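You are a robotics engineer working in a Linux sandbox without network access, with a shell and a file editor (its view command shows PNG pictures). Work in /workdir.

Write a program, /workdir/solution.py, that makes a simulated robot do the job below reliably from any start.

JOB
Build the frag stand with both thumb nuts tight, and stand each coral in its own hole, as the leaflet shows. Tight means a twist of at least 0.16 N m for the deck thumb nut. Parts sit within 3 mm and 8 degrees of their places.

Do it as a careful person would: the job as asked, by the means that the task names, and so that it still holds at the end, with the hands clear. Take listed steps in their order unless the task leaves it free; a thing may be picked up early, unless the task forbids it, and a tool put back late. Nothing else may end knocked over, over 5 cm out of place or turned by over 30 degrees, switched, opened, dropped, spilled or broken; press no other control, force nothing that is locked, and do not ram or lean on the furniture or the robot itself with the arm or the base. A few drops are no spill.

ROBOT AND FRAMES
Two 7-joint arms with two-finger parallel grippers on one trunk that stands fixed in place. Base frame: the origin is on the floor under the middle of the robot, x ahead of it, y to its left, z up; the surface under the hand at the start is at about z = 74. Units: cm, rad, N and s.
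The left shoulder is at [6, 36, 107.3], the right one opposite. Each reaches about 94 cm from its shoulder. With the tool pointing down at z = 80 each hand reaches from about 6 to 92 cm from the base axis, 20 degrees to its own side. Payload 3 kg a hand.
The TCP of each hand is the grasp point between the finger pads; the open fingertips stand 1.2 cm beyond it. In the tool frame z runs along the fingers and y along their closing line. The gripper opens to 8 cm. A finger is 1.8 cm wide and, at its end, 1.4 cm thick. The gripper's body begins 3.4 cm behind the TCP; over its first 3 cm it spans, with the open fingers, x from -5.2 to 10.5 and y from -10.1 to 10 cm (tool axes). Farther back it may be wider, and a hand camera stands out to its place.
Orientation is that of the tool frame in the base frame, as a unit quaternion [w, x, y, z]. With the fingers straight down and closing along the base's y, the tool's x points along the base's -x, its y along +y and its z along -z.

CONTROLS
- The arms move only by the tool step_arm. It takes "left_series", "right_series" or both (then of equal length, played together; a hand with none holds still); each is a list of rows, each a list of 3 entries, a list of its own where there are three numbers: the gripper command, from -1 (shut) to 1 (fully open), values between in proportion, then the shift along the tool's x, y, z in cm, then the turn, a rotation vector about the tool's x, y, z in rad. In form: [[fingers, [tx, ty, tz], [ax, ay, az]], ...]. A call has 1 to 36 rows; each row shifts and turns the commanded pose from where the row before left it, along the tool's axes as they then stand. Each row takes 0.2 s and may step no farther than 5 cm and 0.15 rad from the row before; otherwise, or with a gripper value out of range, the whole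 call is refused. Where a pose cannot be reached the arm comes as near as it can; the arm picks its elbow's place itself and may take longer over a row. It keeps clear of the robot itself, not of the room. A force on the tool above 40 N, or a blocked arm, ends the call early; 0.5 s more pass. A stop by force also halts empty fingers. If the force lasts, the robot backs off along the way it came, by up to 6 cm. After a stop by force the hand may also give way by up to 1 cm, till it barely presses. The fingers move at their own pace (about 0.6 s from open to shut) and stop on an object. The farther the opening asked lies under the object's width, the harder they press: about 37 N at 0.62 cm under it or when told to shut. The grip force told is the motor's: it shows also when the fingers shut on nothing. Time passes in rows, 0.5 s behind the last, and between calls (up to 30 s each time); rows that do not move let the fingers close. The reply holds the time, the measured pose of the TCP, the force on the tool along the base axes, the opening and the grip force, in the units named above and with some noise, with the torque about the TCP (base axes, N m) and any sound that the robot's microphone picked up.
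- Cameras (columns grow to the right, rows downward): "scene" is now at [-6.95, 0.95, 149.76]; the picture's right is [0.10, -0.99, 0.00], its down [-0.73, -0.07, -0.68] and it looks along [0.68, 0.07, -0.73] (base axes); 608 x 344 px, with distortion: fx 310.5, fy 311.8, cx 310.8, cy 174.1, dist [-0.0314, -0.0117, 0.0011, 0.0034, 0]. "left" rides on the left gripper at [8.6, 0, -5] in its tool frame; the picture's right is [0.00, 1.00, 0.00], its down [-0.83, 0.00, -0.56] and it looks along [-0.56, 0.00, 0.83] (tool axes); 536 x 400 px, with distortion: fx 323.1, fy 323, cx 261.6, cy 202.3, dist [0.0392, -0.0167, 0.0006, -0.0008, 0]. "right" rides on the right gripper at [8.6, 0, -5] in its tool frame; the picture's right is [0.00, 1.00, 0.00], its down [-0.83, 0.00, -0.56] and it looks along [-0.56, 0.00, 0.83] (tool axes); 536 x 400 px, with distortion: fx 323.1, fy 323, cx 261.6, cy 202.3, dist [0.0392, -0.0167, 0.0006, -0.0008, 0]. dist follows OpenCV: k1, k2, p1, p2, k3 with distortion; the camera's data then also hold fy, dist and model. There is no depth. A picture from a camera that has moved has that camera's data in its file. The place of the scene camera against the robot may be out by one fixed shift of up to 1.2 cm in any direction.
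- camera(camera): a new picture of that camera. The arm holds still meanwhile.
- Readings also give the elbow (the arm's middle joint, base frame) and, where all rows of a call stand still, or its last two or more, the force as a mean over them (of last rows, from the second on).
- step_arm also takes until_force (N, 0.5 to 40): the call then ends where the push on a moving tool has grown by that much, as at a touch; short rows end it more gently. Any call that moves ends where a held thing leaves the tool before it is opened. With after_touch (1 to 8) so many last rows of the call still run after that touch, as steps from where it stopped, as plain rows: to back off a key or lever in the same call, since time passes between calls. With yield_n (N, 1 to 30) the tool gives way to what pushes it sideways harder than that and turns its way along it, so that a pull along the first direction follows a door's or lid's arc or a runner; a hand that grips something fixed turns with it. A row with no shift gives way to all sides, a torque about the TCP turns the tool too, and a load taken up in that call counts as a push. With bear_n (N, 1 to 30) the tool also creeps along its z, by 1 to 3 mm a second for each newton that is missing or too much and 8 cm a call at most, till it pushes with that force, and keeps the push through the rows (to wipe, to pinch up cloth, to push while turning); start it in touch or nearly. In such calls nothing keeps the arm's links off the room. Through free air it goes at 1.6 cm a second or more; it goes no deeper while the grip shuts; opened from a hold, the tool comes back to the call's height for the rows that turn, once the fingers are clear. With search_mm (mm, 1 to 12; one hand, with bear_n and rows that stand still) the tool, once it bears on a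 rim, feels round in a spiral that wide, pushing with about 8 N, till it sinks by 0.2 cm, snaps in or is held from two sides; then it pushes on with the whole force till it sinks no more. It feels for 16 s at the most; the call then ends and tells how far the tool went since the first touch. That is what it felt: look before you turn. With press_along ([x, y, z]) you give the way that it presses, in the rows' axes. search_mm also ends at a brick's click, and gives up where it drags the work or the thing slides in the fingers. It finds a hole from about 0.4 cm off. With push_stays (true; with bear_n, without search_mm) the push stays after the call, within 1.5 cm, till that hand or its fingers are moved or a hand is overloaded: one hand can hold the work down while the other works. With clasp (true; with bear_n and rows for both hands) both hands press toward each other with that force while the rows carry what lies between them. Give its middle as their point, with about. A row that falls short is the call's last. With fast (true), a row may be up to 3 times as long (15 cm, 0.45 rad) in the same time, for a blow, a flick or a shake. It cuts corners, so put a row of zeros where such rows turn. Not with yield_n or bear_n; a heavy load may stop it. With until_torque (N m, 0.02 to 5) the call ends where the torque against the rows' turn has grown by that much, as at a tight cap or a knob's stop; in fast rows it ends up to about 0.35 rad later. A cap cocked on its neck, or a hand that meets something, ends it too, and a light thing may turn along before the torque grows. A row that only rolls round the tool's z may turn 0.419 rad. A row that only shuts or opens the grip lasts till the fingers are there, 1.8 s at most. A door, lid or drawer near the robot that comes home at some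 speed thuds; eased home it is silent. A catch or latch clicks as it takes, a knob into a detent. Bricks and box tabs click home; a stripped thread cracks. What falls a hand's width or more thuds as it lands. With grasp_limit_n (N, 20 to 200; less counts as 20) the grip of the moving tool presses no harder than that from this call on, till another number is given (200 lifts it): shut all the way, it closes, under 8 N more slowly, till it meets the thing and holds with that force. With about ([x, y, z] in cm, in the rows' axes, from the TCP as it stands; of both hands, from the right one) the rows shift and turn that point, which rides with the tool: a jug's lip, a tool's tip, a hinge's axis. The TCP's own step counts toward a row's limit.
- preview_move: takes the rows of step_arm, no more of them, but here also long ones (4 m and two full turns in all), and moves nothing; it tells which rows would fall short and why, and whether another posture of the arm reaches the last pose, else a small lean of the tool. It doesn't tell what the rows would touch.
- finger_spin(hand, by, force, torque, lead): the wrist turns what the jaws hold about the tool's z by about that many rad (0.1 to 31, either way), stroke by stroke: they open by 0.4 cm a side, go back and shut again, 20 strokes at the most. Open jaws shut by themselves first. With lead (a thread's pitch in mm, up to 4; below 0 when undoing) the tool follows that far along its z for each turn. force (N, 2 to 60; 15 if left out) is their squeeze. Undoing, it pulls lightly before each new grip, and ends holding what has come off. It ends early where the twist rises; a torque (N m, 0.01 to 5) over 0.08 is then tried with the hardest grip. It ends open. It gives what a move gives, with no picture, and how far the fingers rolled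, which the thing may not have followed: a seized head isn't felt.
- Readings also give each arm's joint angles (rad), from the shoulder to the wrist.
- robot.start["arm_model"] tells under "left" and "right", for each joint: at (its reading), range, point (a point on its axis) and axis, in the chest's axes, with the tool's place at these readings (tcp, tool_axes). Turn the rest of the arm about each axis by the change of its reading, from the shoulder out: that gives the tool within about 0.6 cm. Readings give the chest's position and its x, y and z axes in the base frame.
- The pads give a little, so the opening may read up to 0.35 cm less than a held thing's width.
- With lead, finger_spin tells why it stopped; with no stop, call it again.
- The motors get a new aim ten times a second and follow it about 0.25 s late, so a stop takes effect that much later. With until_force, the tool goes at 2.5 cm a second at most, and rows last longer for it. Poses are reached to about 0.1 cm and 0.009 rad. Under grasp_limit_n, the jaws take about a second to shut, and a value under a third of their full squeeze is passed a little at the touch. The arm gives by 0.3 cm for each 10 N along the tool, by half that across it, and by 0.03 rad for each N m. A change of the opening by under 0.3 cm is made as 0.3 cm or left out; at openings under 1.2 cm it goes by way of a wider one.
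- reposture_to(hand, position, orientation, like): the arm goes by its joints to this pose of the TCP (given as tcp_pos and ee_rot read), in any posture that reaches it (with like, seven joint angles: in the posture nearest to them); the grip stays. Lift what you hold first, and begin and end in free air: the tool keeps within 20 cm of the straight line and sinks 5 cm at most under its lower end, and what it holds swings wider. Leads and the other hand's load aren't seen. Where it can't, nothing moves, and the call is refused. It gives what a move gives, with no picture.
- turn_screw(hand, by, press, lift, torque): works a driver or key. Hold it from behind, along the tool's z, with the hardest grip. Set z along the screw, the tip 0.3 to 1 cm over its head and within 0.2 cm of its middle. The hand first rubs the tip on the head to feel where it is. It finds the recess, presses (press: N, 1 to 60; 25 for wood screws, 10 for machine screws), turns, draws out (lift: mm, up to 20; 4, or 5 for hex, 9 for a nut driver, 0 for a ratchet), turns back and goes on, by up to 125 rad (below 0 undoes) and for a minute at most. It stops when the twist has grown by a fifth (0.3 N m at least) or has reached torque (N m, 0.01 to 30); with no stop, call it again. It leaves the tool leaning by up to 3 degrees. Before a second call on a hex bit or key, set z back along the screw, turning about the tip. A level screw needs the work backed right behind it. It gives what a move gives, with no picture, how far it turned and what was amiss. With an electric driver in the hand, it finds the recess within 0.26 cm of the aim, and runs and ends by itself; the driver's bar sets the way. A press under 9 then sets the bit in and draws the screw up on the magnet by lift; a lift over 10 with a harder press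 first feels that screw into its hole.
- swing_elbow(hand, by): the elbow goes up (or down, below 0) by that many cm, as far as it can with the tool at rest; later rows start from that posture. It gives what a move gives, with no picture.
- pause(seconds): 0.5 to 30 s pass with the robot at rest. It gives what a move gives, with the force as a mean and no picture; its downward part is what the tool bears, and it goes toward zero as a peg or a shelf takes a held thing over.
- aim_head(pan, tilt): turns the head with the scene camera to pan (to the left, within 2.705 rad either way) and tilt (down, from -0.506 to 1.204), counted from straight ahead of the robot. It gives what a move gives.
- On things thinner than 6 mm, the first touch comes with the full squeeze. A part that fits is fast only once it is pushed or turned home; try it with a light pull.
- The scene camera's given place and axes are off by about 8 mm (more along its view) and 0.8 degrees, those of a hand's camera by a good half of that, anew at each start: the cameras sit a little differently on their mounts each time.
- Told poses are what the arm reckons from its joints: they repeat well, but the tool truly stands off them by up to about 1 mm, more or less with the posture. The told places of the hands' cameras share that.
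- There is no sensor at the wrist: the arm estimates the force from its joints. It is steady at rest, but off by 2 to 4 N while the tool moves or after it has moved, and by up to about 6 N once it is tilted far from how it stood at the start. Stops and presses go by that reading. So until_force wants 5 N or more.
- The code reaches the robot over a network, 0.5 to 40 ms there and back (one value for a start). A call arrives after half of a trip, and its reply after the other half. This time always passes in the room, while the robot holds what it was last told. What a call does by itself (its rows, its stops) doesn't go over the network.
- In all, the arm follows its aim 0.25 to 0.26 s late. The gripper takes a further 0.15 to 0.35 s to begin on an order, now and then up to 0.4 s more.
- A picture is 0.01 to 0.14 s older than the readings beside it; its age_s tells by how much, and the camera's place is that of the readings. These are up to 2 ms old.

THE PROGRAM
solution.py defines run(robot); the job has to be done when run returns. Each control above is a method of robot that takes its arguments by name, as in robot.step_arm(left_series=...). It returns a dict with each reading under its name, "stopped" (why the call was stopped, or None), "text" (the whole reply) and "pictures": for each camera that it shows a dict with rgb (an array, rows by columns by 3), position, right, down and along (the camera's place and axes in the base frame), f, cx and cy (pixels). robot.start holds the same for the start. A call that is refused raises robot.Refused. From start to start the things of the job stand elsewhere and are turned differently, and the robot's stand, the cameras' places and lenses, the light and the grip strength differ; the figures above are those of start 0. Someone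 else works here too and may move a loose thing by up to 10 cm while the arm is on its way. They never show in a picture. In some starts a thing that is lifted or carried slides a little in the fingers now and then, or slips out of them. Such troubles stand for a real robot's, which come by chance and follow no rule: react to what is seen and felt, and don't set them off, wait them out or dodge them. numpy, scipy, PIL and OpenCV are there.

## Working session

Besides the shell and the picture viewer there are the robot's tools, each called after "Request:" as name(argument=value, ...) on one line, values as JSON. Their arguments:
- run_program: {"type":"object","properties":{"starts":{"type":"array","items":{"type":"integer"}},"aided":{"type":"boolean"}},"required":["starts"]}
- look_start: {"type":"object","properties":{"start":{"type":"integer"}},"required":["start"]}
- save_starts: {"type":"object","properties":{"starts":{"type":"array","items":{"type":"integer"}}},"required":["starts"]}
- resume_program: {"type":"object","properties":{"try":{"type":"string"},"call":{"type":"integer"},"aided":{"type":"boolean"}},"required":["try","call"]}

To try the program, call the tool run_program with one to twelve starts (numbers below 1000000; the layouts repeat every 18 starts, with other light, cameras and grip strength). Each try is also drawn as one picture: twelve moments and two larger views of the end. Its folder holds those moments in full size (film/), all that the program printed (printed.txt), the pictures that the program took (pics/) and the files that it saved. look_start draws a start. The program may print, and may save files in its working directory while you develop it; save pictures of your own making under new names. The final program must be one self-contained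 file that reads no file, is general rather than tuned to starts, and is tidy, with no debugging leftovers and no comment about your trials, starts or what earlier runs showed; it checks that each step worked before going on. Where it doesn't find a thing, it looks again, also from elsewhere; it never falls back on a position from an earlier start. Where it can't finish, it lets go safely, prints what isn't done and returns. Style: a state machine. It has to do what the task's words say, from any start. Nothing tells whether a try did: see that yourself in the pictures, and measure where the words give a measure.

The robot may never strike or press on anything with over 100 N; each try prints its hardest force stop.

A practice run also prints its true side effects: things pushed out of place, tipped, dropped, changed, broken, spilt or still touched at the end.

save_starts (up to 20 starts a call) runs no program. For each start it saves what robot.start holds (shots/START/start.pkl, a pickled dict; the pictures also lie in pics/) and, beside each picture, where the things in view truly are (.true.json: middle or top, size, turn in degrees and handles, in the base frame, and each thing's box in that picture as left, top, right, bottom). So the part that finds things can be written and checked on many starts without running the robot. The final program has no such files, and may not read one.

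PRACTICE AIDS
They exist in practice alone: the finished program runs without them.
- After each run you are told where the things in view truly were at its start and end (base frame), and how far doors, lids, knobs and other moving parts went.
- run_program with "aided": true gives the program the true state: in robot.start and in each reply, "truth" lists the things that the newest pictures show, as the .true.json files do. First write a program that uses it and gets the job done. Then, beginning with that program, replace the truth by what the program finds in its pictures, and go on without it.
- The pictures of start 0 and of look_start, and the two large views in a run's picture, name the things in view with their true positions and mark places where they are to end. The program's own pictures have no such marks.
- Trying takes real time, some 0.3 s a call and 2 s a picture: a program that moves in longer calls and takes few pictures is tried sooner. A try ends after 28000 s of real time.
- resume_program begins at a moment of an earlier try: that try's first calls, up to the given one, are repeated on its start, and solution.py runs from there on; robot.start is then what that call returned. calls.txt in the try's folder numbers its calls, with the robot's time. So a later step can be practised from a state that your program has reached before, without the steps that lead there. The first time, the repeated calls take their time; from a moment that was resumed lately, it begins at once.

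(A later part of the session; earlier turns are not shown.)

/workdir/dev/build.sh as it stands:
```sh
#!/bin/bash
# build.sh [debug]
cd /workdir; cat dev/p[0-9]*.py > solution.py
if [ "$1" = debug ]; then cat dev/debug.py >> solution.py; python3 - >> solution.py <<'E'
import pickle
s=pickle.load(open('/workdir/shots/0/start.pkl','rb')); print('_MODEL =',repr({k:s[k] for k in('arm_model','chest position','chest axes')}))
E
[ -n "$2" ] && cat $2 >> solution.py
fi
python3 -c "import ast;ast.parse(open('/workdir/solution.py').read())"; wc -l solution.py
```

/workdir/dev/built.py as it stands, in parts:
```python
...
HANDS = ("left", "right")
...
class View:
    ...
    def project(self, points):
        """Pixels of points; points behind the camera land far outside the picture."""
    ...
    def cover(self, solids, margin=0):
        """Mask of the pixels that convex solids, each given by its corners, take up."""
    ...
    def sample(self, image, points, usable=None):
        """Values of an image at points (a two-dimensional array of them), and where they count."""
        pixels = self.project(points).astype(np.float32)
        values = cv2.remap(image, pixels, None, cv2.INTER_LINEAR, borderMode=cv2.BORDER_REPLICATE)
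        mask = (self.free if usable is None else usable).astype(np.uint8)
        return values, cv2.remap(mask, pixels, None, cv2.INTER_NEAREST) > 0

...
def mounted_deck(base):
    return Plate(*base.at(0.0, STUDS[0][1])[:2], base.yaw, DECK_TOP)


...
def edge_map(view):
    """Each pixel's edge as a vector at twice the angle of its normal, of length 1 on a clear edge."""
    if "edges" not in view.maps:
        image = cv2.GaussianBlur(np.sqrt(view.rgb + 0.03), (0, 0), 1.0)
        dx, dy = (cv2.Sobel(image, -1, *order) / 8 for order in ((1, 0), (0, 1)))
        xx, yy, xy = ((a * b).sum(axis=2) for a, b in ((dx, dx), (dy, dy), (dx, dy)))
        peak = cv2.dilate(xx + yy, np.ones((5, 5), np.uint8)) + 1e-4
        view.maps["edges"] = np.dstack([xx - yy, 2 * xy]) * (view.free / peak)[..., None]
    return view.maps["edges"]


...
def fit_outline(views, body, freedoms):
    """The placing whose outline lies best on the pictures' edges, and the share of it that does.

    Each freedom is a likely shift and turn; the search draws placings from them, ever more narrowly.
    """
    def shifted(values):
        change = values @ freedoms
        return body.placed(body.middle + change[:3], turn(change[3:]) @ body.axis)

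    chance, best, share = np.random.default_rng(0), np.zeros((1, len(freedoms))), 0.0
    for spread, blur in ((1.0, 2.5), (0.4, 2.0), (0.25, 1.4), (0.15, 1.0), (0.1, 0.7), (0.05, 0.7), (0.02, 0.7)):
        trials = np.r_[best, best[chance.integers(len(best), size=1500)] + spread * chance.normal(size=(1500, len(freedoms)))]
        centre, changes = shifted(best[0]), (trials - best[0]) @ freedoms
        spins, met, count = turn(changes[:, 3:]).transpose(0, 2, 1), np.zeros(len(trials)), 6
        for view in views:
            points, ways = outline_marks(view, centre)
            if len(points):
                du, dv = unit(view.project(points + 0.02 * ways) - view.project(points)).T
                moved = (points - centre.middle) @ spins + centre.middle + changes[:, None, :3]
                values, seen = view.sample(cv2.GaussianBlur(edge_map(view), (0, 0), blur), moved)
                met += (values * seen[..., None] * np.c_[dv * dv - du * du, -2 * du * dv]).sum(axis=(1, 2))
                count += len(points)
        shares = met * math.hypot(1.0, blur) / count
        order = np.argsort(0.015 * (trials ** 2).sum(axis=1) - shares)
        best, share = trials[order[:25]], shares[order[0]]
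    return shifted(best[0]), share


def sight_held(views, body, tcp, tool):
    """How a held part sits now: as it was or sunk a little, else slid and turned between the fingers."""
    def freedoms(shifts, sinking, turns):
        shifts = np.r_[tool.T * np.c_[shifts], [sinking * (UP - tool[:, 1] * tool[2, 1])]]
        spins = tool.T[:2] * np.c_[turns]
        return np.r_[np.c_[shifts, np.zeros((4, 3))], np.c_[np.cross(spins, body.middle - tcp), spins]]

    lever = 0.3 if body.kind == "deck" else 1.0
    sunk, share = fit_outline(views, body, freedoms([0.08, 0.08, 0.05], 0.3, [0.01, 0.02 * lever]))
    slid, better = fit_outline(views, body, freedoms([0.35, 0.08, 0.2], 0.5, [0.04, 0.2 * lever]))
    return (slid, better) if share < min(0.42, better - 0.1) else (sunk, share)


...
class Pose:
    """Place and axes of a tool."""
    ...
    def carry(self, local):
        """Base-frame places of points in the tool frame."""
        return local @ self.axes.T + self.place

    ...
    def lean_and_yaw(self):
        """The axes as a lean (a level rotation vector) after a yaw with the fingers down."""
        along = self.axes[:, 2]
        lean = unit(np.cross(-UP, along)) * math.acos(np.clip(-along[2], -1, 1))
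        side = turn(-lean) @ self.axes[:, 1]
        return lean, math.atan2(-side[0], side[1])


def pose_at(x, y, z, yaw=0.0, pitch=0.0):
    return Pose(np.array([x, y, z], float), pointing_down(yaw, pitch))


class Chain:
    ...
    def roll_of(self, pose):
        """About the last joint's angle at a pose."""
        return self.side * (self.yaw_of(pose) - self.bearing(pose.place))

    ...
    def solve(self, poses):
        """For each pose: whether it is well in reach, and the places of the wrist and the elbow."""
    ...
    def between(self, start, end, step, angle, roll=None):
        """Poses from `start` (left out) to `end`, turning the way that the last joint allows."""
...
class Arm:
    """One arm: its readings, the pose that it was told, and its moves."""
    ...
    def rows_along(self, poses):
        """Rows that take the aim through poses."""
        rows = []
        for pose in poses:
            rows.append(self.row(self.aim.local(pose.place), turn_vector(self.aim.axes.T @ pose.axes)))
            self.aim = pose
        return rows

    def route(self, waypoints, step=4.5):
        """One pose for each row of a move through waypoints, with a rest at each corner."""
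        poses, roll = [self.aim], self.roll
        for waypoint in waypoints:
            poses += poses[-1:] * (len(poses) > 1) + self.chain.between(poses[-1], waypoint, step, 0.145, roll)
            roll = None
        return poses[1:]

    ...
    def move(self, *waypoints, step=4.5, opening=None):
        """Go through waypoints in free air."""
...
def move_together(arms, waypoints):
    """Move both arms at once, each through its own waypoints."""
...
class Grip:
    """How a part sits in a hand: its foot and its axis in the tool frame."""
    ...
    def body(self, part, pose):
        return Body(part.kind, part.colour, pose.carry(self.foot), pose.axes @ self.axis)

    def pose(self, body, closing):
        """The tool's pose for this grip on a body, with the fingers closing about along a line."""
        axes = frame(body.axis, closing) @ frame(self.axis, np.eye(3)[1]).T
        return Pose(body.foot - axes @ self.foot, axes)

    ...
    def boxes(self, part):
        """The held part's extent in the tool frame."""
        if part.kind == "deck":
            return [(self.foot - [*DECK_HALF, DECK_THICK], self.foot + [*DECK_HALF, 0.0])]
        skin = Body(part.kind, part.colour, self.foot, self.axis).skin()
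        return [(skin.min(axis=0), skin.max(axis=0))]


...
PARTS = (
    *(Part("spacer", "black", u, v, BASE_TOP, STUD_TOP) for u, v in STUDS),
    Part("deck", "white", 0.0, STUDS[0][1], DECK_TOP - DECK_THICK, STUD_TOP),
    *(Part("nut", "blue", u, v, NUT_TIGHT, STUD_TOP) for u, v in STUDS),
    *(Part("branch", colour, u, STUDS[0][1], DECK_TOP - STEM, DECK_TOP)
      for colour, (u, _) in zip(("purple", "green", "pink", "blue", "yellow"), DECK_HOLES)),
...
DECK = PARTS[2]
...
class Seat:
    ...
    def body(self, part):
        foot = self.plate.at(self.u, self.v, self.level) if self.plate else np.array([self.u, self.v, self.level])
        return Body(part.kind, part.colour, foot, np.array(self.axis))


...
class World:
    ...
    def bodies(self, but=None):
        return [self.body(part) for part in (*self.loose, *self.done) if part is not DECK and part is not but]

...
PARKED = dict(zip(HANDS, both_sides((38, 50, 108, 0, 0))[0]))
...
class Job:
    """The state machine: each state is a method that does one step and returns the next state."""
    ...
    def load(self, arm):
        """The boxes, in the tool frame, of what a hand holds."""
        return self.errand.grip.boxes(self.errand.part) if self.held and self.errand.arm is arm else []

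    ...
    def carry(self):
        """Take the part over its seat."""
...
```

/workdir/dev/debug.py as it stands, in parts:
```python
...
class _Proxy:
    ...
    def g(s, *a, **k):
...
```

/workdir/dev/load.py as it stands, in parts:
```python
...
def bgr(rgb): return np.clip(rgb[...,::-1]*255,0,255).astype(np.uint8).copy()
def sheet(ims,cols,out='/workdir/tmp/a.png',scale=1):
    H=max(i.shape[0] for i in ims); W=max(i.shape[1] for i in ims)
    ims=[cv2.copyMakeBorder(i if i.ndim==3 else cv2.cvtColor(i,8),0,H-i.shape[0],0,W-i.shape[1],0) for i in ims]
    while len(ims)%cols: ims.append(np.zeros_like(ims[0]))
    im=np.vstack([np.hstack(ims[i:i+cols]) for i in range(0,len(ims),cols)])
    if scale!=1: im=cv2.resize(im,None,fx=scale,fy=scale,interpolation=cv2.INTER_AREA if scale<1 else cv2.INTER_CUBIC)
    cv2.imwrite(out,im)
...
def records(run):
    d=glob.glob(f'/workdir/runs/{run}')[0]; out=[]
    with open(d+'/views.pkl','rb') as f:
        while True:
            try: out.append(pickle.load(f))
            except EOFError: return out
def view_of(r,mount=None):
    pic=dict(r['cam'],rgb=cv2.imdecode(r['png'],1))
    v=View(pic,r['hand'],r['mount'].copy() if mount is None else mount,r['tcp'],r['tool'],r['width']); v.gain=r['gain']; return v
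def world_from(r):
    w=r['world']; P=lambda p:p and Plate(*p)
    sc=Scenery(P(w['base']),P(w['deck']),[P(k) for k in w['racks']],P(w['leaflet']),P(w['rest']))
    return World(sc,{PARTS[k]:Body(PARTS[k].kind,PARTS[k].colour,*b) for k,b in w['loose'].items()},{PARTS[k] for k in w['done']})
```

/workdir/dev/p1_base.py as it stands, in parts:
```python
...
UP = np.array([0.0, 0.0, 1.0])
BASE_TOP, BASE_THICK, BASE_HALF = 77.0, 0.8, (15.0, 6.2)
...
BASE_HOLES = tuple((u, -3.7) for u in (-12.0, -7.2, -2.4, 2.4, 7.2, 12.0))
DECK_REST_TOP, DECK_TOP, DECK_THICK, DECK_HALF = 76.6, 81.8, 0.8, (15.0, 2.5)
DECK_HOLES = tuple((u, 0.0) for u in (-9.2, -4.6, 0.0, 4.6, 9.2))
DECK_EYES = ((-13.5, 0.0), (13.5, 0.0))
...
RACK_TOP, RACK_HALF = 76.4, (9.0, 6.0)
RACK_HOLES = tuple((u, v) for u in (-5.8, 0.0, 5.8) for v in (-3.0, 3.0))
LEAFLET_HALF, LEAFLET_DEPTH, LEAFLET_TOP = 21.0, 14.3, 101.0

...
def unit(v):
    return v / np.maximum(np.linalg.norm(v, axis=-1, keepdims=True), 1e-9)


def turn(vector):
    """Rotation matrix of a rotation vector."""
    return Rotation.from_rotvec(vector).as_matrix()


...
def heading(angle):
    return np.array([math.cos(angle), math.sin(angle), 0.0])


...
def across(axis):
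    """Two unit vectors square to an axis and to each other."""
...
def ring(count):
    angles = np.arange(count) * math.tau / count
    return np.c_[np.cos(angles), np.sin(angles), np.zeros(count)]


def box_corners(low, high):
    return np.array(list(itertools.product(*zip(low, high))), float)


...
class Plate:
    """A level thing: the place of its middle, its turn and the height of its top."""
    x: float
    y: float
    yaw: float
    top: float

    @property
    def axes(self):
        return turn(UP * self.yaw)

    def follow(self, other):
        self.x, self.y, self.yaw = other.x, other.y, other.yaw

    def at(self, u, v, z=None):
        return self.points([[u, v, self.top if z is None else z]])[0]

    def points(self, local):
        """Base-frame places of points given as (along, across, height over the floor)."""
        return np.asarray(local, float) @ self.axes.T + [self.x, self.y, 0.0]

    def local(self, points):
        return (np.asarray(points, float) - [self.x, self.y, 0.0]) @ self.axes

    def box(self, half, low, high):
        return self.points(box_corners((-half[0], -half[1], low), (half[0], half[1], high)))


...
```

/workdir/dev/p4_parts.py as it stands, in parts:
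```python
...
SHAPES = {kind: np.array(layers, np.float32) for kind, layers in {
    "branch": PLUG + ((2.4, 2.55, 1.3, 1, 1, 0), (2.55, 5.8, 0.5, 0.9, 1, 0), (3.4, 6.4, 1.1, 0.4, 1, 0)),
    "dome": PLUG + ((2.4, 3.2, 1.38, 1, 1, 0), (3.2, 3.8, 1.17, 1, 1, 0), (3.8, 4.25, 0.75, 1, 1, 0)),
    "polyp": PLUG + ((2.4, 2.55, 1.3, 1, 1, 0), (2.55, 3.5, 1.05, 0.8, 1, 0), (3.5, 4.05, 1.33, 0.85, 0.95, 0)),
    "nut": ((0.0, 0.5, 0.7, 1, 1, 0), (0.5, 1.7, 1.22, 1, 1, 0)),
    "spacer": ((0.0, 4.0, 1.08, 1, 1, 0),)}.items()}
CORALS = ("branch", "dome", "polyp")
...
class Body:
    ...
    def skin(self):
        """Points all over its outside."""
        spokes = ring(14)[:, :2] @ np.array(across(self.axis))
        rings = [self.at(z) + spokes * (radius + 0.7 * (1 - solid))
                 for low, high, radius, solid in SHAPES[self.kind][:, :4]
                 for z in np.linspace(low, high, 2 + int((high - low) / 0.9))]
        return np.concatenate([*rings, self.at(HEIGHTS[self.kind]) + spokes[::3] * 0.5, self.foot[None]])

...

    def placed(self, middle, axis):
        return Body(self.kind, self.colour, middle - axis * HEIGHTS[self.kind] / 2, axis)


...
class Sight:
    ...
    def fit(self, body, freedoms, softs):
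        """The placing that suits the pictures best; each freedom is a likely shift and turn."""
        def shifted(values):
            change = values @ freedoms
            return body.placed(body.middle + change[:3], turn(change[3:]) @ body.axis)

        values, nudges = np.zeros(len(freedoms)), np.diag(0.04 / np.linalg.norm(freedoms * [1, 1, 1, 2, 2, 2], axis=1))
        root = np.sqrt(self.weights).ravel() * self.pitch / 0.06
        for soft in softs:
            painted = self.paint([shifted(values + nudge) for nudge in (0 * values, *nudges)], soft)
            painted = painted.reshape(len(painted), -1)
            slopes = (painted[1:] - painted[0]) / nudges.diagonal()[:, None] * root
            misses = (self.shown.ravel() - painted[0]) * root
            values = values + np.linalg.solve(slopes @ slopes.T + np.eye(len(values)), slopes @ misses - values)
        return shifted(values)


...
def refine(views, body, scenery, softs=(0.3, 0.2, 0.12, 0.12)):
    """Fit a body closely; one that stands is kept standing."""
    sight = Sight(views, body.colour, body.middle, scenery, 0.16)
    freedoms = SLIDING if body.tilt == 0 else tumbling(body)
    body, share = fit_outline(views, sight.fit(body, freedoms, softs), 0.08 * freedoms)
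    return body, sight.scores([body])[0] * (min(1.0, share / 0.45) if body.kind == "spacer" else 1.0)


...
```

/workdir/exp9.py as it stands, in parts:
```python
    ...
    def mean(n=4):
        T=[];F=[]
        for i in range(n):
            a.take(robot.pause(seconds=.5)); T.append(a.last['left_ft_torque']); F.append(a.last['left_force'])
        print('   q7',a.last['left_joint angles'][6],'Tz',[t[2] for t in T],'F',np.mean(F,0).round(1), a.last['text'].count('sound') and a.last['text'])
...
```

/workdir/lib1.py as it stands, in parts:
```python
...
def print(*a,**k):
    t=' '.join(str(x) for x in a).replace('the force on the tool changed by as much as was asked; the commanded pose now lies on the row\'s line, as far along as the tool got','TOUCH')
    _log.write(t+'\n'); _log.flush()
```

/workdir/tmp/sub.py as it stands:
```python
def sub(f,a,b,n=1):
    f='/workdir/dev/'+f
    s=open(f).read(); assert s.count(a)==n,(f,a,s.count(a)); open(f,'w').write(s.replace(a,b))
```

```bash
cd /workdir && cp -r dev /workdir/tmp/dev_bak1 && cat > dev/p4z_outline.py <<'EOF'
# ---------------------------------------------------------------- close fits by outline

# The turned pieces of each part, whose edges are sharp: bottom, top, radius.
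TURNED = {"spacer": ((0.0, 4.0, 1.08),), "nut": ((0.0, 0.55, 0.78), (0.55, 1.7, 1.2)),
          **dict.fromkeys(CORALS, ((0.1, 1.6, 0.55), (1.6, 2.25, 1.51)))}
# Circles that show on each part from one end, at a bore or where the colour begins: height, radius, end.
CIRCLES = {"spacer": ((4.0, 0.49, 1), (0.0, 0.49, -1)), "nut": ((1.7, 0.33, 1), (0.0, 0.33, -1)),
           **dict.fromkeys(CORALS, ((2.4, 1.31, 1),))}


def edge_map(view):
    """Each pixel's edge as a vector at twice the angle of its normal, of length 1 on a clear edge."""
    if "edges" not in view.maps:
        image = cv2.GaussianBlur(np.sqrt(view.rgb + 0.03), (0, 0), 1.0)
        dx, dy = (cv2.Sobel(image, -1, *order) / 8 for order in ((1, 0), (0, 1)))
        xx, yy, xy = ((a * b).sum(axis=2) for a, b in ((dx, dx), (dy, dy), (dx, dy)))
        peak = cv2.dilate(xx + yy, np.ones((5, 5), np.uint8)) + 1e-4
        view.maps["edges"] = np.dstack([xx - yy, 2 * xy]) * (view.free / peak)[..., None]
    return view.maps["edges"]


def circle_marks(middle, axis, radius, count=40):
    """Rows of a point on a circle and the circle's direction there."""
    spokes = ring(count)[:, :2] @ np.array(across(axis))
    return np.c_[middle + radius * spokes, np.cross(axis, spokes)]


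def shown_marks(view, marks, usable):
    return marks[view.sample(view.raw, marks[None, :, :3], usable)[1][0]]


def body_marks(view, body):
    """Rows of a point on a sharp edge that a picture shows of a body and the edge's direction there."""
    if body.kind == "deck":
        along = np.cross(view.tool[:, 1], body.axis)
        marks = [circle_marks(body.at(DECK_THICK) + u * along, body.axis, radius, 20) for u, _, radius in DECK_BORES]
        return shown_marks(view, np.concatenate(marks), view.free)
    sides = np.array(across(body.axis))
    level, height = sides @ (view.place - body.foot), body.axis @ (view.place - body.foot)
    marks = [circle_marks(body.at(z), body.axis, radius) for z, radius, end in CIRCLES[body.kind] if end * (height - z) > 0]
    for low, high, radius in TURNED[body.kind]:
        for z, capped in ((low, height < low), (high, height > high)):
            rim = circle_marks(body.at(z), body.axis, radius, int(radius * 40))
            marks.append(rim[((rim[:, :3] - body.at(z)) @ sides.T @ level > radius ** 2) != capped])
        for sign in (-1, 1):
            angle = math.atan2(level[1], level[0]) + sign * math.acos(min(1.0, radius / np.linalg.norm(level)))
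            side = radius * heading(angle)[:2] @ sides
            marks.append([[*(body.at(z) + side), *body.axis] for z in np.arange(low + 0.08, high, 0.16)])
    marks = np.concatenate(marks)
    rays = marks[:, :3] + unit(view.place - marks[:, :3]) * np.arange(0.3, 6.0, 0.15)[:, None, None] - body.foot
    up, out = rays @ body.axis, np.linalg.norm(rays @ sides.T, axis=-1)
    hidden = np.any([(up > low) & (up < high) & (out < radius - 0.05) for low, high, radius in SHAPES[body.kind][:, :3]], axis=(0, 1))
    return shown_marks(view, marks[~hidden], view.free)


def plate_marks(view, plate, half, bores, usable):
    """The same for a plate: its upper rim, the lower rim of the sides that show, and its bores."""
    marks = [circle_marks(plate.at(u, v), UP, radius) for u, v, radius in bores]
    for axis, sign in itertools.product((0, 1), (-1, 1)):
        outward, along = sign * plate.axes[:, axis], plate.axes[:, 1 - axis]
        rim = plate.middle + half[axis] * outward + np.outer(np.arange(0.2 - half[1 - axis], half[1 - axis], 0.4), along)
        for drop in (0.0, PLATE_THICK) if (view.place - rim[0]) @ outward > 0 else (0.0,):
            marks.append(np.c_[rim - UP * drop, np.tile(along, (len(rim), 1))])
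    return shown_marks(view, np.concatenate(marks), usable)


def base_outline(view, base):
    return plate_marks(view, base, BASE_HALF, BASE_BORES, view.clear)


def deck_outline(view, deck):
    return plate_marks(view, deck, DECK_HALF, DECK_BORES, view.clear)


def rack_outline(view, rack):
    return plate_marks(view, rack, RACK_HALF, RACK_BORES, view.clear)


def stand_outline(view, base):
    """The marks of the base together with the deck on it."""
    deck = mounted_deck(base)
    beside = view.clear & ~view.cover([deck.box(DECK_HALF, DECK_TOP - DECK_THICK, DECK_TOP)], 2)
    return np.r_[plate_marks(view, base, BASE_HALF, BASE_BORES, beside), deck_outline(view, deck)]


def fit_outline(views, thing, marks_of, freedoms, count=1500):
    """The placing whose outline lies best on the pictures' edges, and the share of it that does.

    Each freedom is a likely shift and turn; the search draws placings from them, ever more narrowly.
    """
    chance, best, share = np.random.default_rng(0), np.zeros((1, len(freedoms))), 0.0
    for spread, blur in ((1.0, 2.5), (0.4, 2.0), (0.25, 1.4), (0.15, 1.0), (0.1, 0.7), (0.05, 0.7), (0.02, 0.7)):
        trials = np.r_[best, best[chance.integers(len(best), size=count)] + spread * chance.normal(size=(count, len(freedoms)))]
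        centre, changes = thing.shifted(best[0] @ freedoms), (trials - best[0]) @ freedoms
        spins, met, total = turn(changes[:, 3:]).transpose(0, 2, 1), np.zeros(len(trials)), 1e-6
        for view in views:
            points, ways = np.hsplit(marks_of(view, centre), 2)
            if len(points):
                du, dv = unit(view.project(points + 0.02 * ways) - view.project(points)).T
                weights = 1 / np.linalg.norm(points - view.place, axis=1, keepdims=True) ** 2
                moved = (points - centre.middle) @ spins + centre.middle + changes[:, None, :3]
                values, seen = view.sample(cv2.GaussianBlur(edge_map(view), (0, 0), blur), moved.astype(np.float32))
                met += (values * seen[..., None]).reshape(len(trials), -1) @ (weights * np.c_[dv * dv - du * du, -2 * du * dv]).ravel()
                total += weights.sum() + 6 * weights.mean() / len(views)
        shares = met * math.hypot(1.0, blur) / total
        order = np.argsort(0.015 * (trials ** 2).sum(axis=1) - shares)
        best, share = trials[order[:25]], shares[order[0]]
    return thing.shifted(best[0] @ freedoms), share


def fit_plate(views, plate, marks_of, pivot=None):
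    """Where a plate is now and the share of its outline that is met: as it was, else pushed a little."""
    def freedoms(shift, angle):
        return np.r_[np.eye(6)[:2] * shift, [[*np.cross(UP * angle, arm), *UP * angle]]]

    arm = 0 * UP if pivot is None else plate.middle - pivot
    near, share = fit_outline(views, plate, marks_of, freedoms(0.25, 0.012), 300)
    if share > 0.5:
        return near, share
    far = fit_outline(views, plate, marks_of, freedoms(1.2, 0.06))[0]
    far, better = fit_outline(views, far, marks_of, freedoms(0.25, 0.012), 300)
    return (far, better) if better > share + 0.1 else (near, share)


def sight_held(views, body, tcp, tool):
    """How a held part sits now: as it was or sunk a little, else slid and turned between the fingers."""
    def freedoms(shifts, sinking, turns):
        shifts = np.r_[tool.T * np.c_[shifts], [sinking * (UP - tool[:, 1] * tool[2, 1])]]
        spins = tool.T[:2] * np.c_[turns]
        return np.r_[np.c_[shifts, np.zeros((4, 3))], np.c_[np.cross(spins, body.middle - tcp), spins]]

    lever = 0.3 if body.kind == "deck" else 1.0
    sunk, share = fit_outline(views, body, body_marks, freedoms([0.08, 0.08, 0.05], 0.3, [0.01, 0.02 * lever]))
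    slid, better = fit_outline(views, body, body_marks, freedoms([0.35, 0.08, 0.2], 0.5, [0.04, 0.2 * lever]))
    return (slid, better) if share < min(0.42, better - 0.1) else (sunk, share)


EOF
cat > tmp/e1.py <<'EOF'
import sys; sys.path.insert(0,'/workdir/tmp')
from sub import sub
sub('p1_base.py','LEAFLET_HALF, LEAFLET_DEPTH','''PLATE_THICK = 0.8
BASE_BORES = tuple((u, v, 0.6) for u, v in BASE_HOLES)
DECK_BORES = tuple((u, v, 0.6) for u, v in DECK_HOLES) + tuple((u, v, 0.35) for u, v in DECK_EYES)
RACK_BORES = tuple((u, v, 0.7) for u, v in RACK_HOLES)
LEAFLET_HALF, LEAFLET_DEPTH''')
sub('p1_base.py','''    def follow(self, other):''','''    @property
    def middle(self):
        return np.array([self.x, self.y, self.top])

    def shifted(self, change):
        return Plate(self.x + change[0], self.y + change[1], self.yaw + change[5], self.top)

    def follow(self, other):''')
sub('p4_parts.py','''    def placed(self, middle, axis):''','''    def shifted(self, change):
        """This body after a shift and a turn about its middle."""
        return self.placed(self.middle + change[:3], turn(change[3:]) @ self.axis)

    def placed(self, middle, axis):''')
sub('p4_parts.py','''        def shifted(values):
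            change = values @ freedoms
            return body.placed(body.middle + change[:3], turn(change[3:]) @ body.axis)

''','')
sub('p4_parts.py','[shifted(values + nudge) for','[body.shifted((values + nudge) @ freedoms) for')
sub('p4_parts.py','return shifted(values)','return body.shifted(values @ freedoms)')
sub('p4_parts.py','sight.fit(body, freedoms, softs), 0.08','sight.fit(body, freedoms, softs), body_marks, 0.08')
EOF
python3 tmp/e1.py
cat >> dev/load.py <<'EOF'
def full_view(r):
    v=view_of(r); w=world_from(r); things=[b.skin() for b in w.bodies()]
    if r['held'] and r['arm']==r['hand']:
        p=PARTS[r['part']]; g=Grip(*r['grip']); P=Pose(r['tcp'],r['tool'])
        things.append(P.carry(box_corners(*g.boxes(p)[0])) if p is DECK else g.body(p,P).skin())
    v.clear=v.free&~v.cover(things,4); return v,w
def tru(r,name,near=None):
    T=[t for t in (r['truth'] or []) if t['name']==name]
    return min(T,key=lambda t:0 if near is None else np.linalg.norm(near-t['centre'])) if T else None
EOF
cat > tmp/t40.py <<'EOF'
import sys; sys.path.insert(0,'/workdir/dev')
from load import *
rng=np.random.default_rng(1)
for run in sys.argv[1:]:
    R=records(run); rows=[]
    for i,r in enumerate(R):
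        if r['state'] not in('line_up','let_go'): continue
        v,w=full_view(r); t=tru(r,'frag stand base'); b=w.scenery.base
        if not t or abs(b.local(v.tcp)[0])>17 or abs(b.local(v.tcp)[1])>8: continue
        yaw=math.radians(t['yaw']); yaw+=math.pi*round((b.yaw-yaw)/math.pi)
        T=Plate(*t['centre'][:2],yaw,77.); p=PARTS[r['part']]; site=T.at(p.u,p.v)
        mk=stand_outline if w.scenery.mounted else base_outline; out=[]; t0=time.time()
        for s,a in ((0.15,0.007),(1.5,0.05)):
            d=heading(rng.uniform(0,7))*s; f,sh=fit_plate([v],T.shifted([*d,0,0,a*rng.choice([-1,1])]),mk,site); out+=[np.linalg.norm(f.at(p.u,p.v)-site),math.degrees(f.yaw-T.yaw),sh]
        f,sh=fit_plate([v],T.shifted([*heading(rng.uniform(0,7))*7,0,0,0.0]),mk,site); out+=[np.linalg.norm(f.at(p.u,p.v)-site),sh]
        rows.append(out)
        if out[0]>0.22 or out[3]>0.3 or out[2]<0.45 or (sh>0.35 and out[-2]>.5): print(run,i,r['state'],p,np.array(out),'%.1fs'%(time.time()-t0))
    rows=np.array(rows); print(run,len(rows),'median',np.median(rows,axis=0),'max',rows.max(0),'min',rows.min(0))
EOF
(OMP_NUM_THREADS=1 python3 tmp/t40.py 024_start85 023_start72 > tmp/o1.txt 2>&1 & OMP_NUM_THREADS=1 python3 tmp/t40.py 024_start84 024_start87 024_start75 > tmp/o2.txt 2>&1; wait); cat tmp/o1.txt tmp/o2.txt
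```

```text
024_start85 32 line_up white deck [0.08 0.4  0.82 1.6  2.86 0.   7.   0.  ] 0.1s
024_start85 42 line_up blue nut [0.07 0.28 0.65 0.08 0.27 0.65 4.68 0.47] 1.2s
024_start85 47 line_up purple branch coral [ 0.04 -0.3   0.66  0.05 -0.35  0.67  4.62  0.47] 1.5s
024_start85 48 line_up purple branch coral [ 0.06 -0.36  0.67  0.06 -0.4   0.67  4.54  0.5 ] 1.1s
024_start85 54 let_go green branch coral [ 0.05 -0.38  0.66  0.05 -0.38  0.66  4.82  0.43] 1.0s
024_start85 57 line_up pink branch coral [ 0.04 -0.42  0.69  0.04 -0.45  0.7   4.61  0.59] 0.8s
024_start85 58 line_up pink branch coral [ 0.05 -0.36  0.69  0.04 -0.4   0.69  4.62  0.6 ] 0.8s
024_start85 62 line_up blue branch coral [ 0.05 -0.31  0.64  0.04 -0.31  0.64  4.7   0.58] 0.6s
024_start85 63 line_up blue branch coral [ 0.08 -0.24  0.64  0.09 -0.3   0.65  4.7   0.61] 0.5s
024_start85 64 let_go blue branch coral [ 0.08 -0.37  0.61  0.08 -0.37  0.61  4.86  0.5 ] 0.7s
024_start85 73 line_up red dome coral [ 0.07 -0.2   0.53  0.07 -0.31  0.53  4.83  0.43] 0.4s
024_start85 113 line_up orange polyp coral [ 0.07 -0.14  0.47  0.07 -0.2   0.47  4.86  0.41] 0.7s
024_start85 119 let_go yellow dome coral [ 0.01 -0.11  0.56  0.01 -0.09  0.56  4.81  0.44] 0.7s
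024_start85 123 line_up purple polyp coral [ 0.    0.04  0.45  0.01 -0.29  0.45  4.76  0.24] 0.6s
024_start85 124 line_up purple polyp coral [ 0.08 -0.43  0.43  0.08 -0.36  0.43  6.92  0.19] 0.5s
024_start85 132 line_up purple polyp coral [ 0.05 -0.47  0.46  1.66 -0.14  0.3   7.82  0.23] 0.5s
024_start85 134 line_up purple polyp coral [ 0.09 -0.15  0.46  1.67 -0.21  0.29  6.79  0.03] 1.0s
024_start85 149 line_up purple polyp coral [ 0.06 -0.3   0.48  1.41 -0.12  0.41  7.21  0.12] 0.6s
024_start85 150 line_up purple polyp coral [ 0.03 -0.08  0.48  0.04 -0.15  0.48  6.59  0.41] 0.4s
024_start85 152 line_up purple polyp coral [ 0.04 -0.07  0.5   0.04 -0.17  0.5   6.63  0.36] 0.4s
024_start85 161 line_up purple polyp coral [ 0.08 -0.32  0.51  0.08 -0.27  0.51  5.93  0.41] 0.3s
024_start85 167 line_up purple polyp coral [0.03 0.48 0.4  0.03 0.5  0.4  6.53 0.12] 0.6s
024_start85 168 line_up purple polyp coral [ 0.05  0.17  0.37  0.1  -0.39  0.38  6.96  0.13] 0.5s
024_start85 69 median [ 0.06 -0.19  0.56  0.07 -0.27  0.56  6.77  0.13] max [0.19 0.58 0.82 1.67 2.86 0.79 8.78 0.61] min [ 0.   -0.58  0.37  0.01 -0.61  0.    4.54 -0.01]
023_start72 50 line_up white deck [ 0.09 -0.33  0.75  1.63  3.05  0.02  7.05  0.09] 0.2s
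023_start72 65 line_up purple branch coral [0.15 0.31 0.71 0.15 0.34 0.71 9.27 0.53] 0.8s
023_start72 69 line_up green branch coral [0.11 0.28 0.73 4.69 0.24 0.59 6.82 0.08] 0.9s
023_start72 76 let_go pink branch coral [0.17 0.33 0.8  0.17 0.38 0.8  4.63 0.76] 0.7s
023_start72 86 let_go yellow branch coral [0.06 0.35 0.69 0.06 0.33 0.69 4.85 0.55] 0.7s
023_start72 89 line_up red dome coral [0.14 0.09 0.54 0.15 0.23 0.54 4.93 0.38] 0.6s
023_start72 90 line_up red dome coral [0.18 0.22 0.55 1.64 3.19 0.2  4.96 0.4 ] 0.4s
023_start72 99 line_up teal dome coral [0.03 0.36 0.58 0.03 0.46 0.58 4.77 0.57] 0.5s
023_start72 114 line_up purple polyp coral [0.17 0.36 0.67 0.17 0.5  0.68 8.28 0.64] 0.3s
023_start72 115 line_up purple polyp coral [0.11 0.41 0.67 0.11 0.52 0.67 7.17 0.5 ] 0.3s
023_start72 116 let_go purple polyp coral [0.14 0.46 0.71 0.14 0.53 0.71 5.63 0.45] 0.4s
023_start72 48 median [0.1  0.27 0.68 0.11 0.33 0.67 7.03 0.09] max [0.21 0.47 0.8  4.69 3.19 0.8  9.45 0.76] min [ 0.03 -0.36  0.5   0.03 -0.4   0.02  4.63 -0.04]
024_start84 42 line_up black spacer [0.07 0.05 0.71 0.07 0.07 0.71 4.75 0.53] 0.8s
024_start84 46 line_up white deck [ 0.06 -0.07  0.79  0.98 -0.03  0.79  7.04  0.12] 0.3s
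024_start84 61 line_up purple branch coral [ 0.09 -0.1   0.69  0.09 -0.12  0.69  4.78  0.51] 1.5s
024_start84 62 line_up purple branch coral [ 0.07 -0.04  0.71  0.07 -0.09  0.71  4.73  0.49] 1.2s
024_start84 68 let_go green branch coral [ 0.1  -0.08  0.78  0.1  -0.06  0.78  9.11  0.48] 0.8s
024_start84 71 line_up pink branch coral [ 0.07 -0.15  0.79  0.07 -0.14  0.79  4.75  0.7 ] 0.8s
024_start84 72 line_up pink branch coral [ 0.09 -0.14  0.77  0.09 -0.16  0.77  4.71  0.77] 0.6s
024_start84 76 line_up blue branch coral [ 0.1  -0.05  0.8   0.1  -0.03  0.8   4.72  0.74] 0.9s
024_start84 77 line_up blue branch coral [ 0.08 -0.02  0.79  0.07  0.01  0.79  4.68  0.73] 0.8s
024_start84 78 let_go blue branch coral [ 0.09 -0.04  0.77  0.08  0.01  0.77  4.79  0.42] 0.8s
024_start84 92 line_up green polyp coral [ 0.05 -0.1   0.5   2.93 -0.14  0.26  7.07  0.08] 0.6s
024_start84 98 let_go teal dome coral [0.03 0.22 0.61 0.03 0.23 0.61 4.82 0.59] 0.7s
024_start84 103 let_go orange polyp coral [ 0.03  0.2   0.57  1.07 -0.02  0.39  6.74  0.06] 0.8s
024_start84 112 line_up purple polyp coral [0.1  0.35 0.51 0.09 0.36 0.51 6.36 0.45] 0.6s
024_start84 48 median [ 0.06  0.01  0.68  0.07 -0.01  0.68  6.78  0.12] max [0.14 0.35 0.8  2.93 0.36 0.8  9.11 0.77] min [ 0.01 -0.23  0.5   0.01 -0.29  0.26  4.57 -0.02]
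024_start87 64 line_up black spacer [ 0.09 -0.34  0.7   0.1  -0.28  0.71  4.93  0.39] 0.4s
024_start87 66 let_go black spacer [ 0.17 -0.1   0.68  0.17 -0.11  0.67  4.67  0.43] 0.7s
024_start87 69 line_up white deck [ 0.15 -0.04  0.79  1.66 -0.48  0.71  7.08  0.19] 0.2s
024_start87 71 let_go white deck [ 0.24 -0.02  0.7   0.24 -0.03  0.7   6.94  0.02] 1.2s
024_start87 97 line_up blue nut [ 0.19 -0.03  0.7   0.19 -0.09  0.7   4.62  0.37] 1.0s
024_start87 99 let_go blue nut [ 0.24 -0.28  0.67  0.25 -0.35  0.68  7.78  0.19] 1.3s
024_start87 108 line_up green branch coral [ 0.23 -0.11  0.64  0.23 -0.26  0.64  7.81  0.17] 0.8s
024_start87 21 median [ 0.17 -0.13  0.68  0.17 -0.2   0.68  7.02  0.19] max [0.24 0.02 0.79 1.66 0.02 0.74 9.42 0.43] min [ 0.02 -0.46  0.59  0.03 -0.48  0.59  4.62  0.02]
024_start75 23 line_up black spacer [ 0.17 -0.38  0.69  0.19 -0.49  0.7   4.81  0.48] 0.5s
024_start75 32 line_up white deck [ 0.19 -0.34  0.71  0.79  0.06  0.25  7.42  0.15] 0.4s
024_start75 15 median [ 0.1  -0.24  0.69  0.11 -0.18  0.69  6.99  0.06] max [0.19 0.59 0.74 0.79 0.62 0.74 7.42 0.48] min [ 0.03 -0.5   0.57  0.03 -0.54  0.25  4.81  0.01]
```

```bash
cd /workdir && cat > tmp/t41.py <<'EOF'
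import sys; sys.path.insert(0,'/workdir/dev')
from load import *
st=pickle.load(open('/workdir/shots/0/start.pkl','rb'))
for h in HANDS:
    m=st['arm_model'][h]; print(h,np.array(m['range']).T,'\n',np.array(m['point']),'\n',np.array(m['axis']),m['at'])
EOF
python3 tmp/t41.py; grep -h 'el1[01][0-9]' runs/024_*/log.txt | awk '{print $5,$7,$8,$9,$(NF>18?17:NF-1),$NF}' | sort -u | awk 'NR%12==0' | head -30; ls runs/0*/printed.txt | head -40 | xargs grep -l -i 'preview\|fall short' 
```

```text
left [[-2.86 -1.73 -2.86  0.1  -2.86 -0.58 -3.65]
 [ 2.86  1.73  2.86  3.04  2.86  3.12  2.08]] 
 [[ 6.   36.    0.  ]
 [ 6.   36.    0.  ]
 [-4.37 34.13 29.79]
 [ 3.34 35.14 32.54]
 [38.35 40.2  15.47]
 [38.35 40.2  15.47]
 [47.05 41.49  4.77]] 
 [[ 0.    0.   -1.  ]
 [-0.18  0.98  0.  ]
 [ 0.33  0.06 -0.94]
 [-0.14  0.99  0.02]
 [-0.78 -0.12  0.61]
 [-0.15  0.99 -0.  ]
 [ 0.    0.    1.  ]] [-0.17872, -0.33999, 0.0452, 2.57174, 0.0199, 0.90984, -0.14696]
right [[-2.86 -1.73 -2.86  0.1  -2.86 -0.58 -3.65]
 [ 2.86  1.73  2.86  3.04  2.86  3.12  2.08]] 
 [[  6.   -36.     0.  ]
 [  6.   -36.     0.  ]
 [ 12.18 -32.59  30.8 ]
 [ 18.81 -28.04  28.97]
 [ 49.8   -6.69  17.72]
 [ 49.8   -6.69  17.72]
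 [ 57.01  -1.66   7.01]] 
 [[ 0.    0.    1.  ]
 [-0.48  0.88  0.  ]
 [ 0.2   0.11  0.97]
 [-0.56  0.83  0.02]
 [ 0.72  0.5  -0.48]
 [-0.57  0.82  0.  ]
 [-0.   -0.   -1.  ]] [0.50388, 0.22532, 0.09547, 1.84865, -0.02409, 1.06954, 0.6079]
l p[58.13, 33.98, 79.95] -0.672 el118
l p[61.93, 14.88, 78.01] el111 8.0}
l p[61.98, -8.3, 75.71] el118 8.0}
l p[64.0, -10.58, 80.1] 0.12 el119
l p[66.4, -3.16, 83.68] 1.414 el119
l p[66.64, -0.2, 85.04] -1.902 el116
l p[67.24, -4.77, 80.82] -2.023 el114
l p[67.39, 9.32, 80.6] el118 12.0}
l p[67.56, 10.09, 81.08] el116 12.0}
l p[67.63, 9.22, 80.05] el117 TOUCH
l p[67.67, 9.25, 80.6] -1.688 el118
l p[67.7, 9.36, 80.58] -1.689 el118
l p[67.75, 10.16, 80.4] el115 -0.01]']
l p[69.86, 3.67, 83.35] 1.548 el115
l p[69.89, 3.77, 83.47] 1.372 el115
l p[70.95, 5.73, 78.67] -0.024 el110
l p[74.03, -0.01, 82.68] -2.316 el116
l p[75.9, 24.23, 79.23] -1.796 el119
l p[76.95, 0.17, 76.9] -2.541 el107
l p[77.75, 15.22, 78.54] 0.337 el115
l p[81.04, 38.89, 84.08] -2.248 el116
r p[58.26, 22.99, 80.39] el109 10.0}
r p[58.41, 28.36, 84.83] -0.049 el112
r p[60.25, -51.18, 77.21] -0.883 el115
r p[66.23, 4.61, 78.51] el116 -1.42]']
r p[66.85, 14.86, 90.32] -0.705 el116
r p[68.71, -23.06, 86.71] -1.639 el119
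r p[69.34, -4.82, 85.47] -1.765 el118
r p[69.58, -0.34, 85.86] el118 10.0}
r p[72.51, -47.24, 77.2] -1.787 el115
runs/006_start0/printed.txt
```

```bash
cd /workdir && grep -i -m12 'short\|preview\|reach' runs/006_start0/printed.txt | cut -c1-420; grep -n 'preview' runs/006_start0/solution.py | head; grep ' c42[1-4] ' runs/024_start87/log.txt | grep '\. step'
```

```text
{'stopped': None, 'text': 'right hand would fall short: row 1 (row 1: the arm is stretched; short by 33.8 cm and 0.0 rad; no clear posture reaches the last pose from here)', 'right hand would fall short': 'row 1 (row 1: the arm is stretched; short by 33.8 cm and 0.0 rad; no clear posture reaches the last pose from here)', 'pictures': {}}
{'stopped': None, 'text': 'right hand would fall short: row 1 (row 1: joint 7 at its end (1 is at the shoulder); short by 1.1 cm and 0.628 rad; another posture of the arm reaches the last pose)', 'right hand would fall short': 'row 1 (row 1: joint 7 at its end (1 is at the shoulder); short by 1.1 cm and 0.628 rad; another posture of the arm reaches the last pose)', 'pictures': {}}
{'stopped': None, 'text': 'every row is in reach', 'every row is in reach': '', 'pictures': {}}
76:    r=robot.preview_move(right_series=[[1,[-60,0,0],[0,0,0]]]); print(r)
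77:    r=robot.preview_move(right_series=[[1,[-5,0,0],[0,0,3]]]); print(r)
78:    r=robot.preview_move(right_series=[[1,[-5,0,0],[0,0,0]]]); print(r)
 660.5 c422    . step r n13 p[37.93, -49.92, 108.06] f[-0.7, 1.3, -1.0] tz0.15 w3.75 q7 -1.042 el129   
 662.9 c423    . step l n9 p[58.98, 31.09, 84.23] f[-0.1, 1.0, 0.4] tz0.03 w4.39 q7 -0.016 el130   
```

```bash
cd /workdir && cat > dev/x_reach.py <<'EOF'


def run(robot):
    job = Job(robot); rng = np.random.default_rng(int(robot.start['left_tcp_pos'][0] * 100))
    move_together(job.arms, [[PARKED[a.hand]] for a in job.arms])
    last = {}
    settle0 = Arm.settle
    def settle(s, reply, exact=True):
        last.update(reply); return settle0(s, reply, exact)
    Arm.settle = settle
    for arm in job.arms:
        s = arm.chain.side; h = arm.hand
        goals = [pose_at(59, 31 * s, 94, -0.1 * s), pose_at(69.3, -9.6 * s, 94.2, -0.7 * s), pose_at(62, 15 * s, 92, 1.0 * s), pose_at(69.3, -9.6 * s, 95, 1.0 * s)]
        while len(goals) < 50:
            g = pose_at(rng.uniform(40, 74), s * rng.uniform(-25, 50), rng.uniform(90, 96), rng.uniform(-3.14, 3.14), rng.choice([0, 0, 0.3, -0.3, 0.6, -0.6]))
            if arm.chain.solve(arm.chain.between(goals[-1], g, 4, .3))[0].all(): goals.append(g)
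        for g in goals:
            aim = arm.aim; rows = arm.rows_along(arm.route([g]))[:36]; arm.aim = aim
            pv = robot.preview_move(**{h + '_series': rows})['text']
            try: arm.move(g); ok = 'ok'
            except Trouble as t: ok = str(t)[:60]
            print(h[0], g.place, 'roll %.2f' % arm.chain.roll_of(g), 'lean', g.lean_and_yaw()[0][:2], ok, np.array(last[h + '_joint angles']), 'el %.0f/%.0f' % (last[h + '_elbow'][2], arm.chain.solve([g])[2][0, 2]), '' if 'every' in pv else pv[20:260])
            if ok != 'ok':
                try:
                    r = robot.swing_elbow(hand=h, by=30); arm.settle(r, False); print('   swing', np.array(r[h + '_joint angles']), r[h + '_elbow'], r['stopped'], arm.pose.place)
                    arm.move(g); print('   then ok', np.array(last[h + '_joint angles']))
                except Exception as t: print('   still', t, np.array(last[h + '_joint angles']))
        try: arm.move(PARKED[h])
        except Trouble as t: print(t)
EOF
bash dev/build.sh debug dev/x_reach.py
```

```text
2303 solution.py
```

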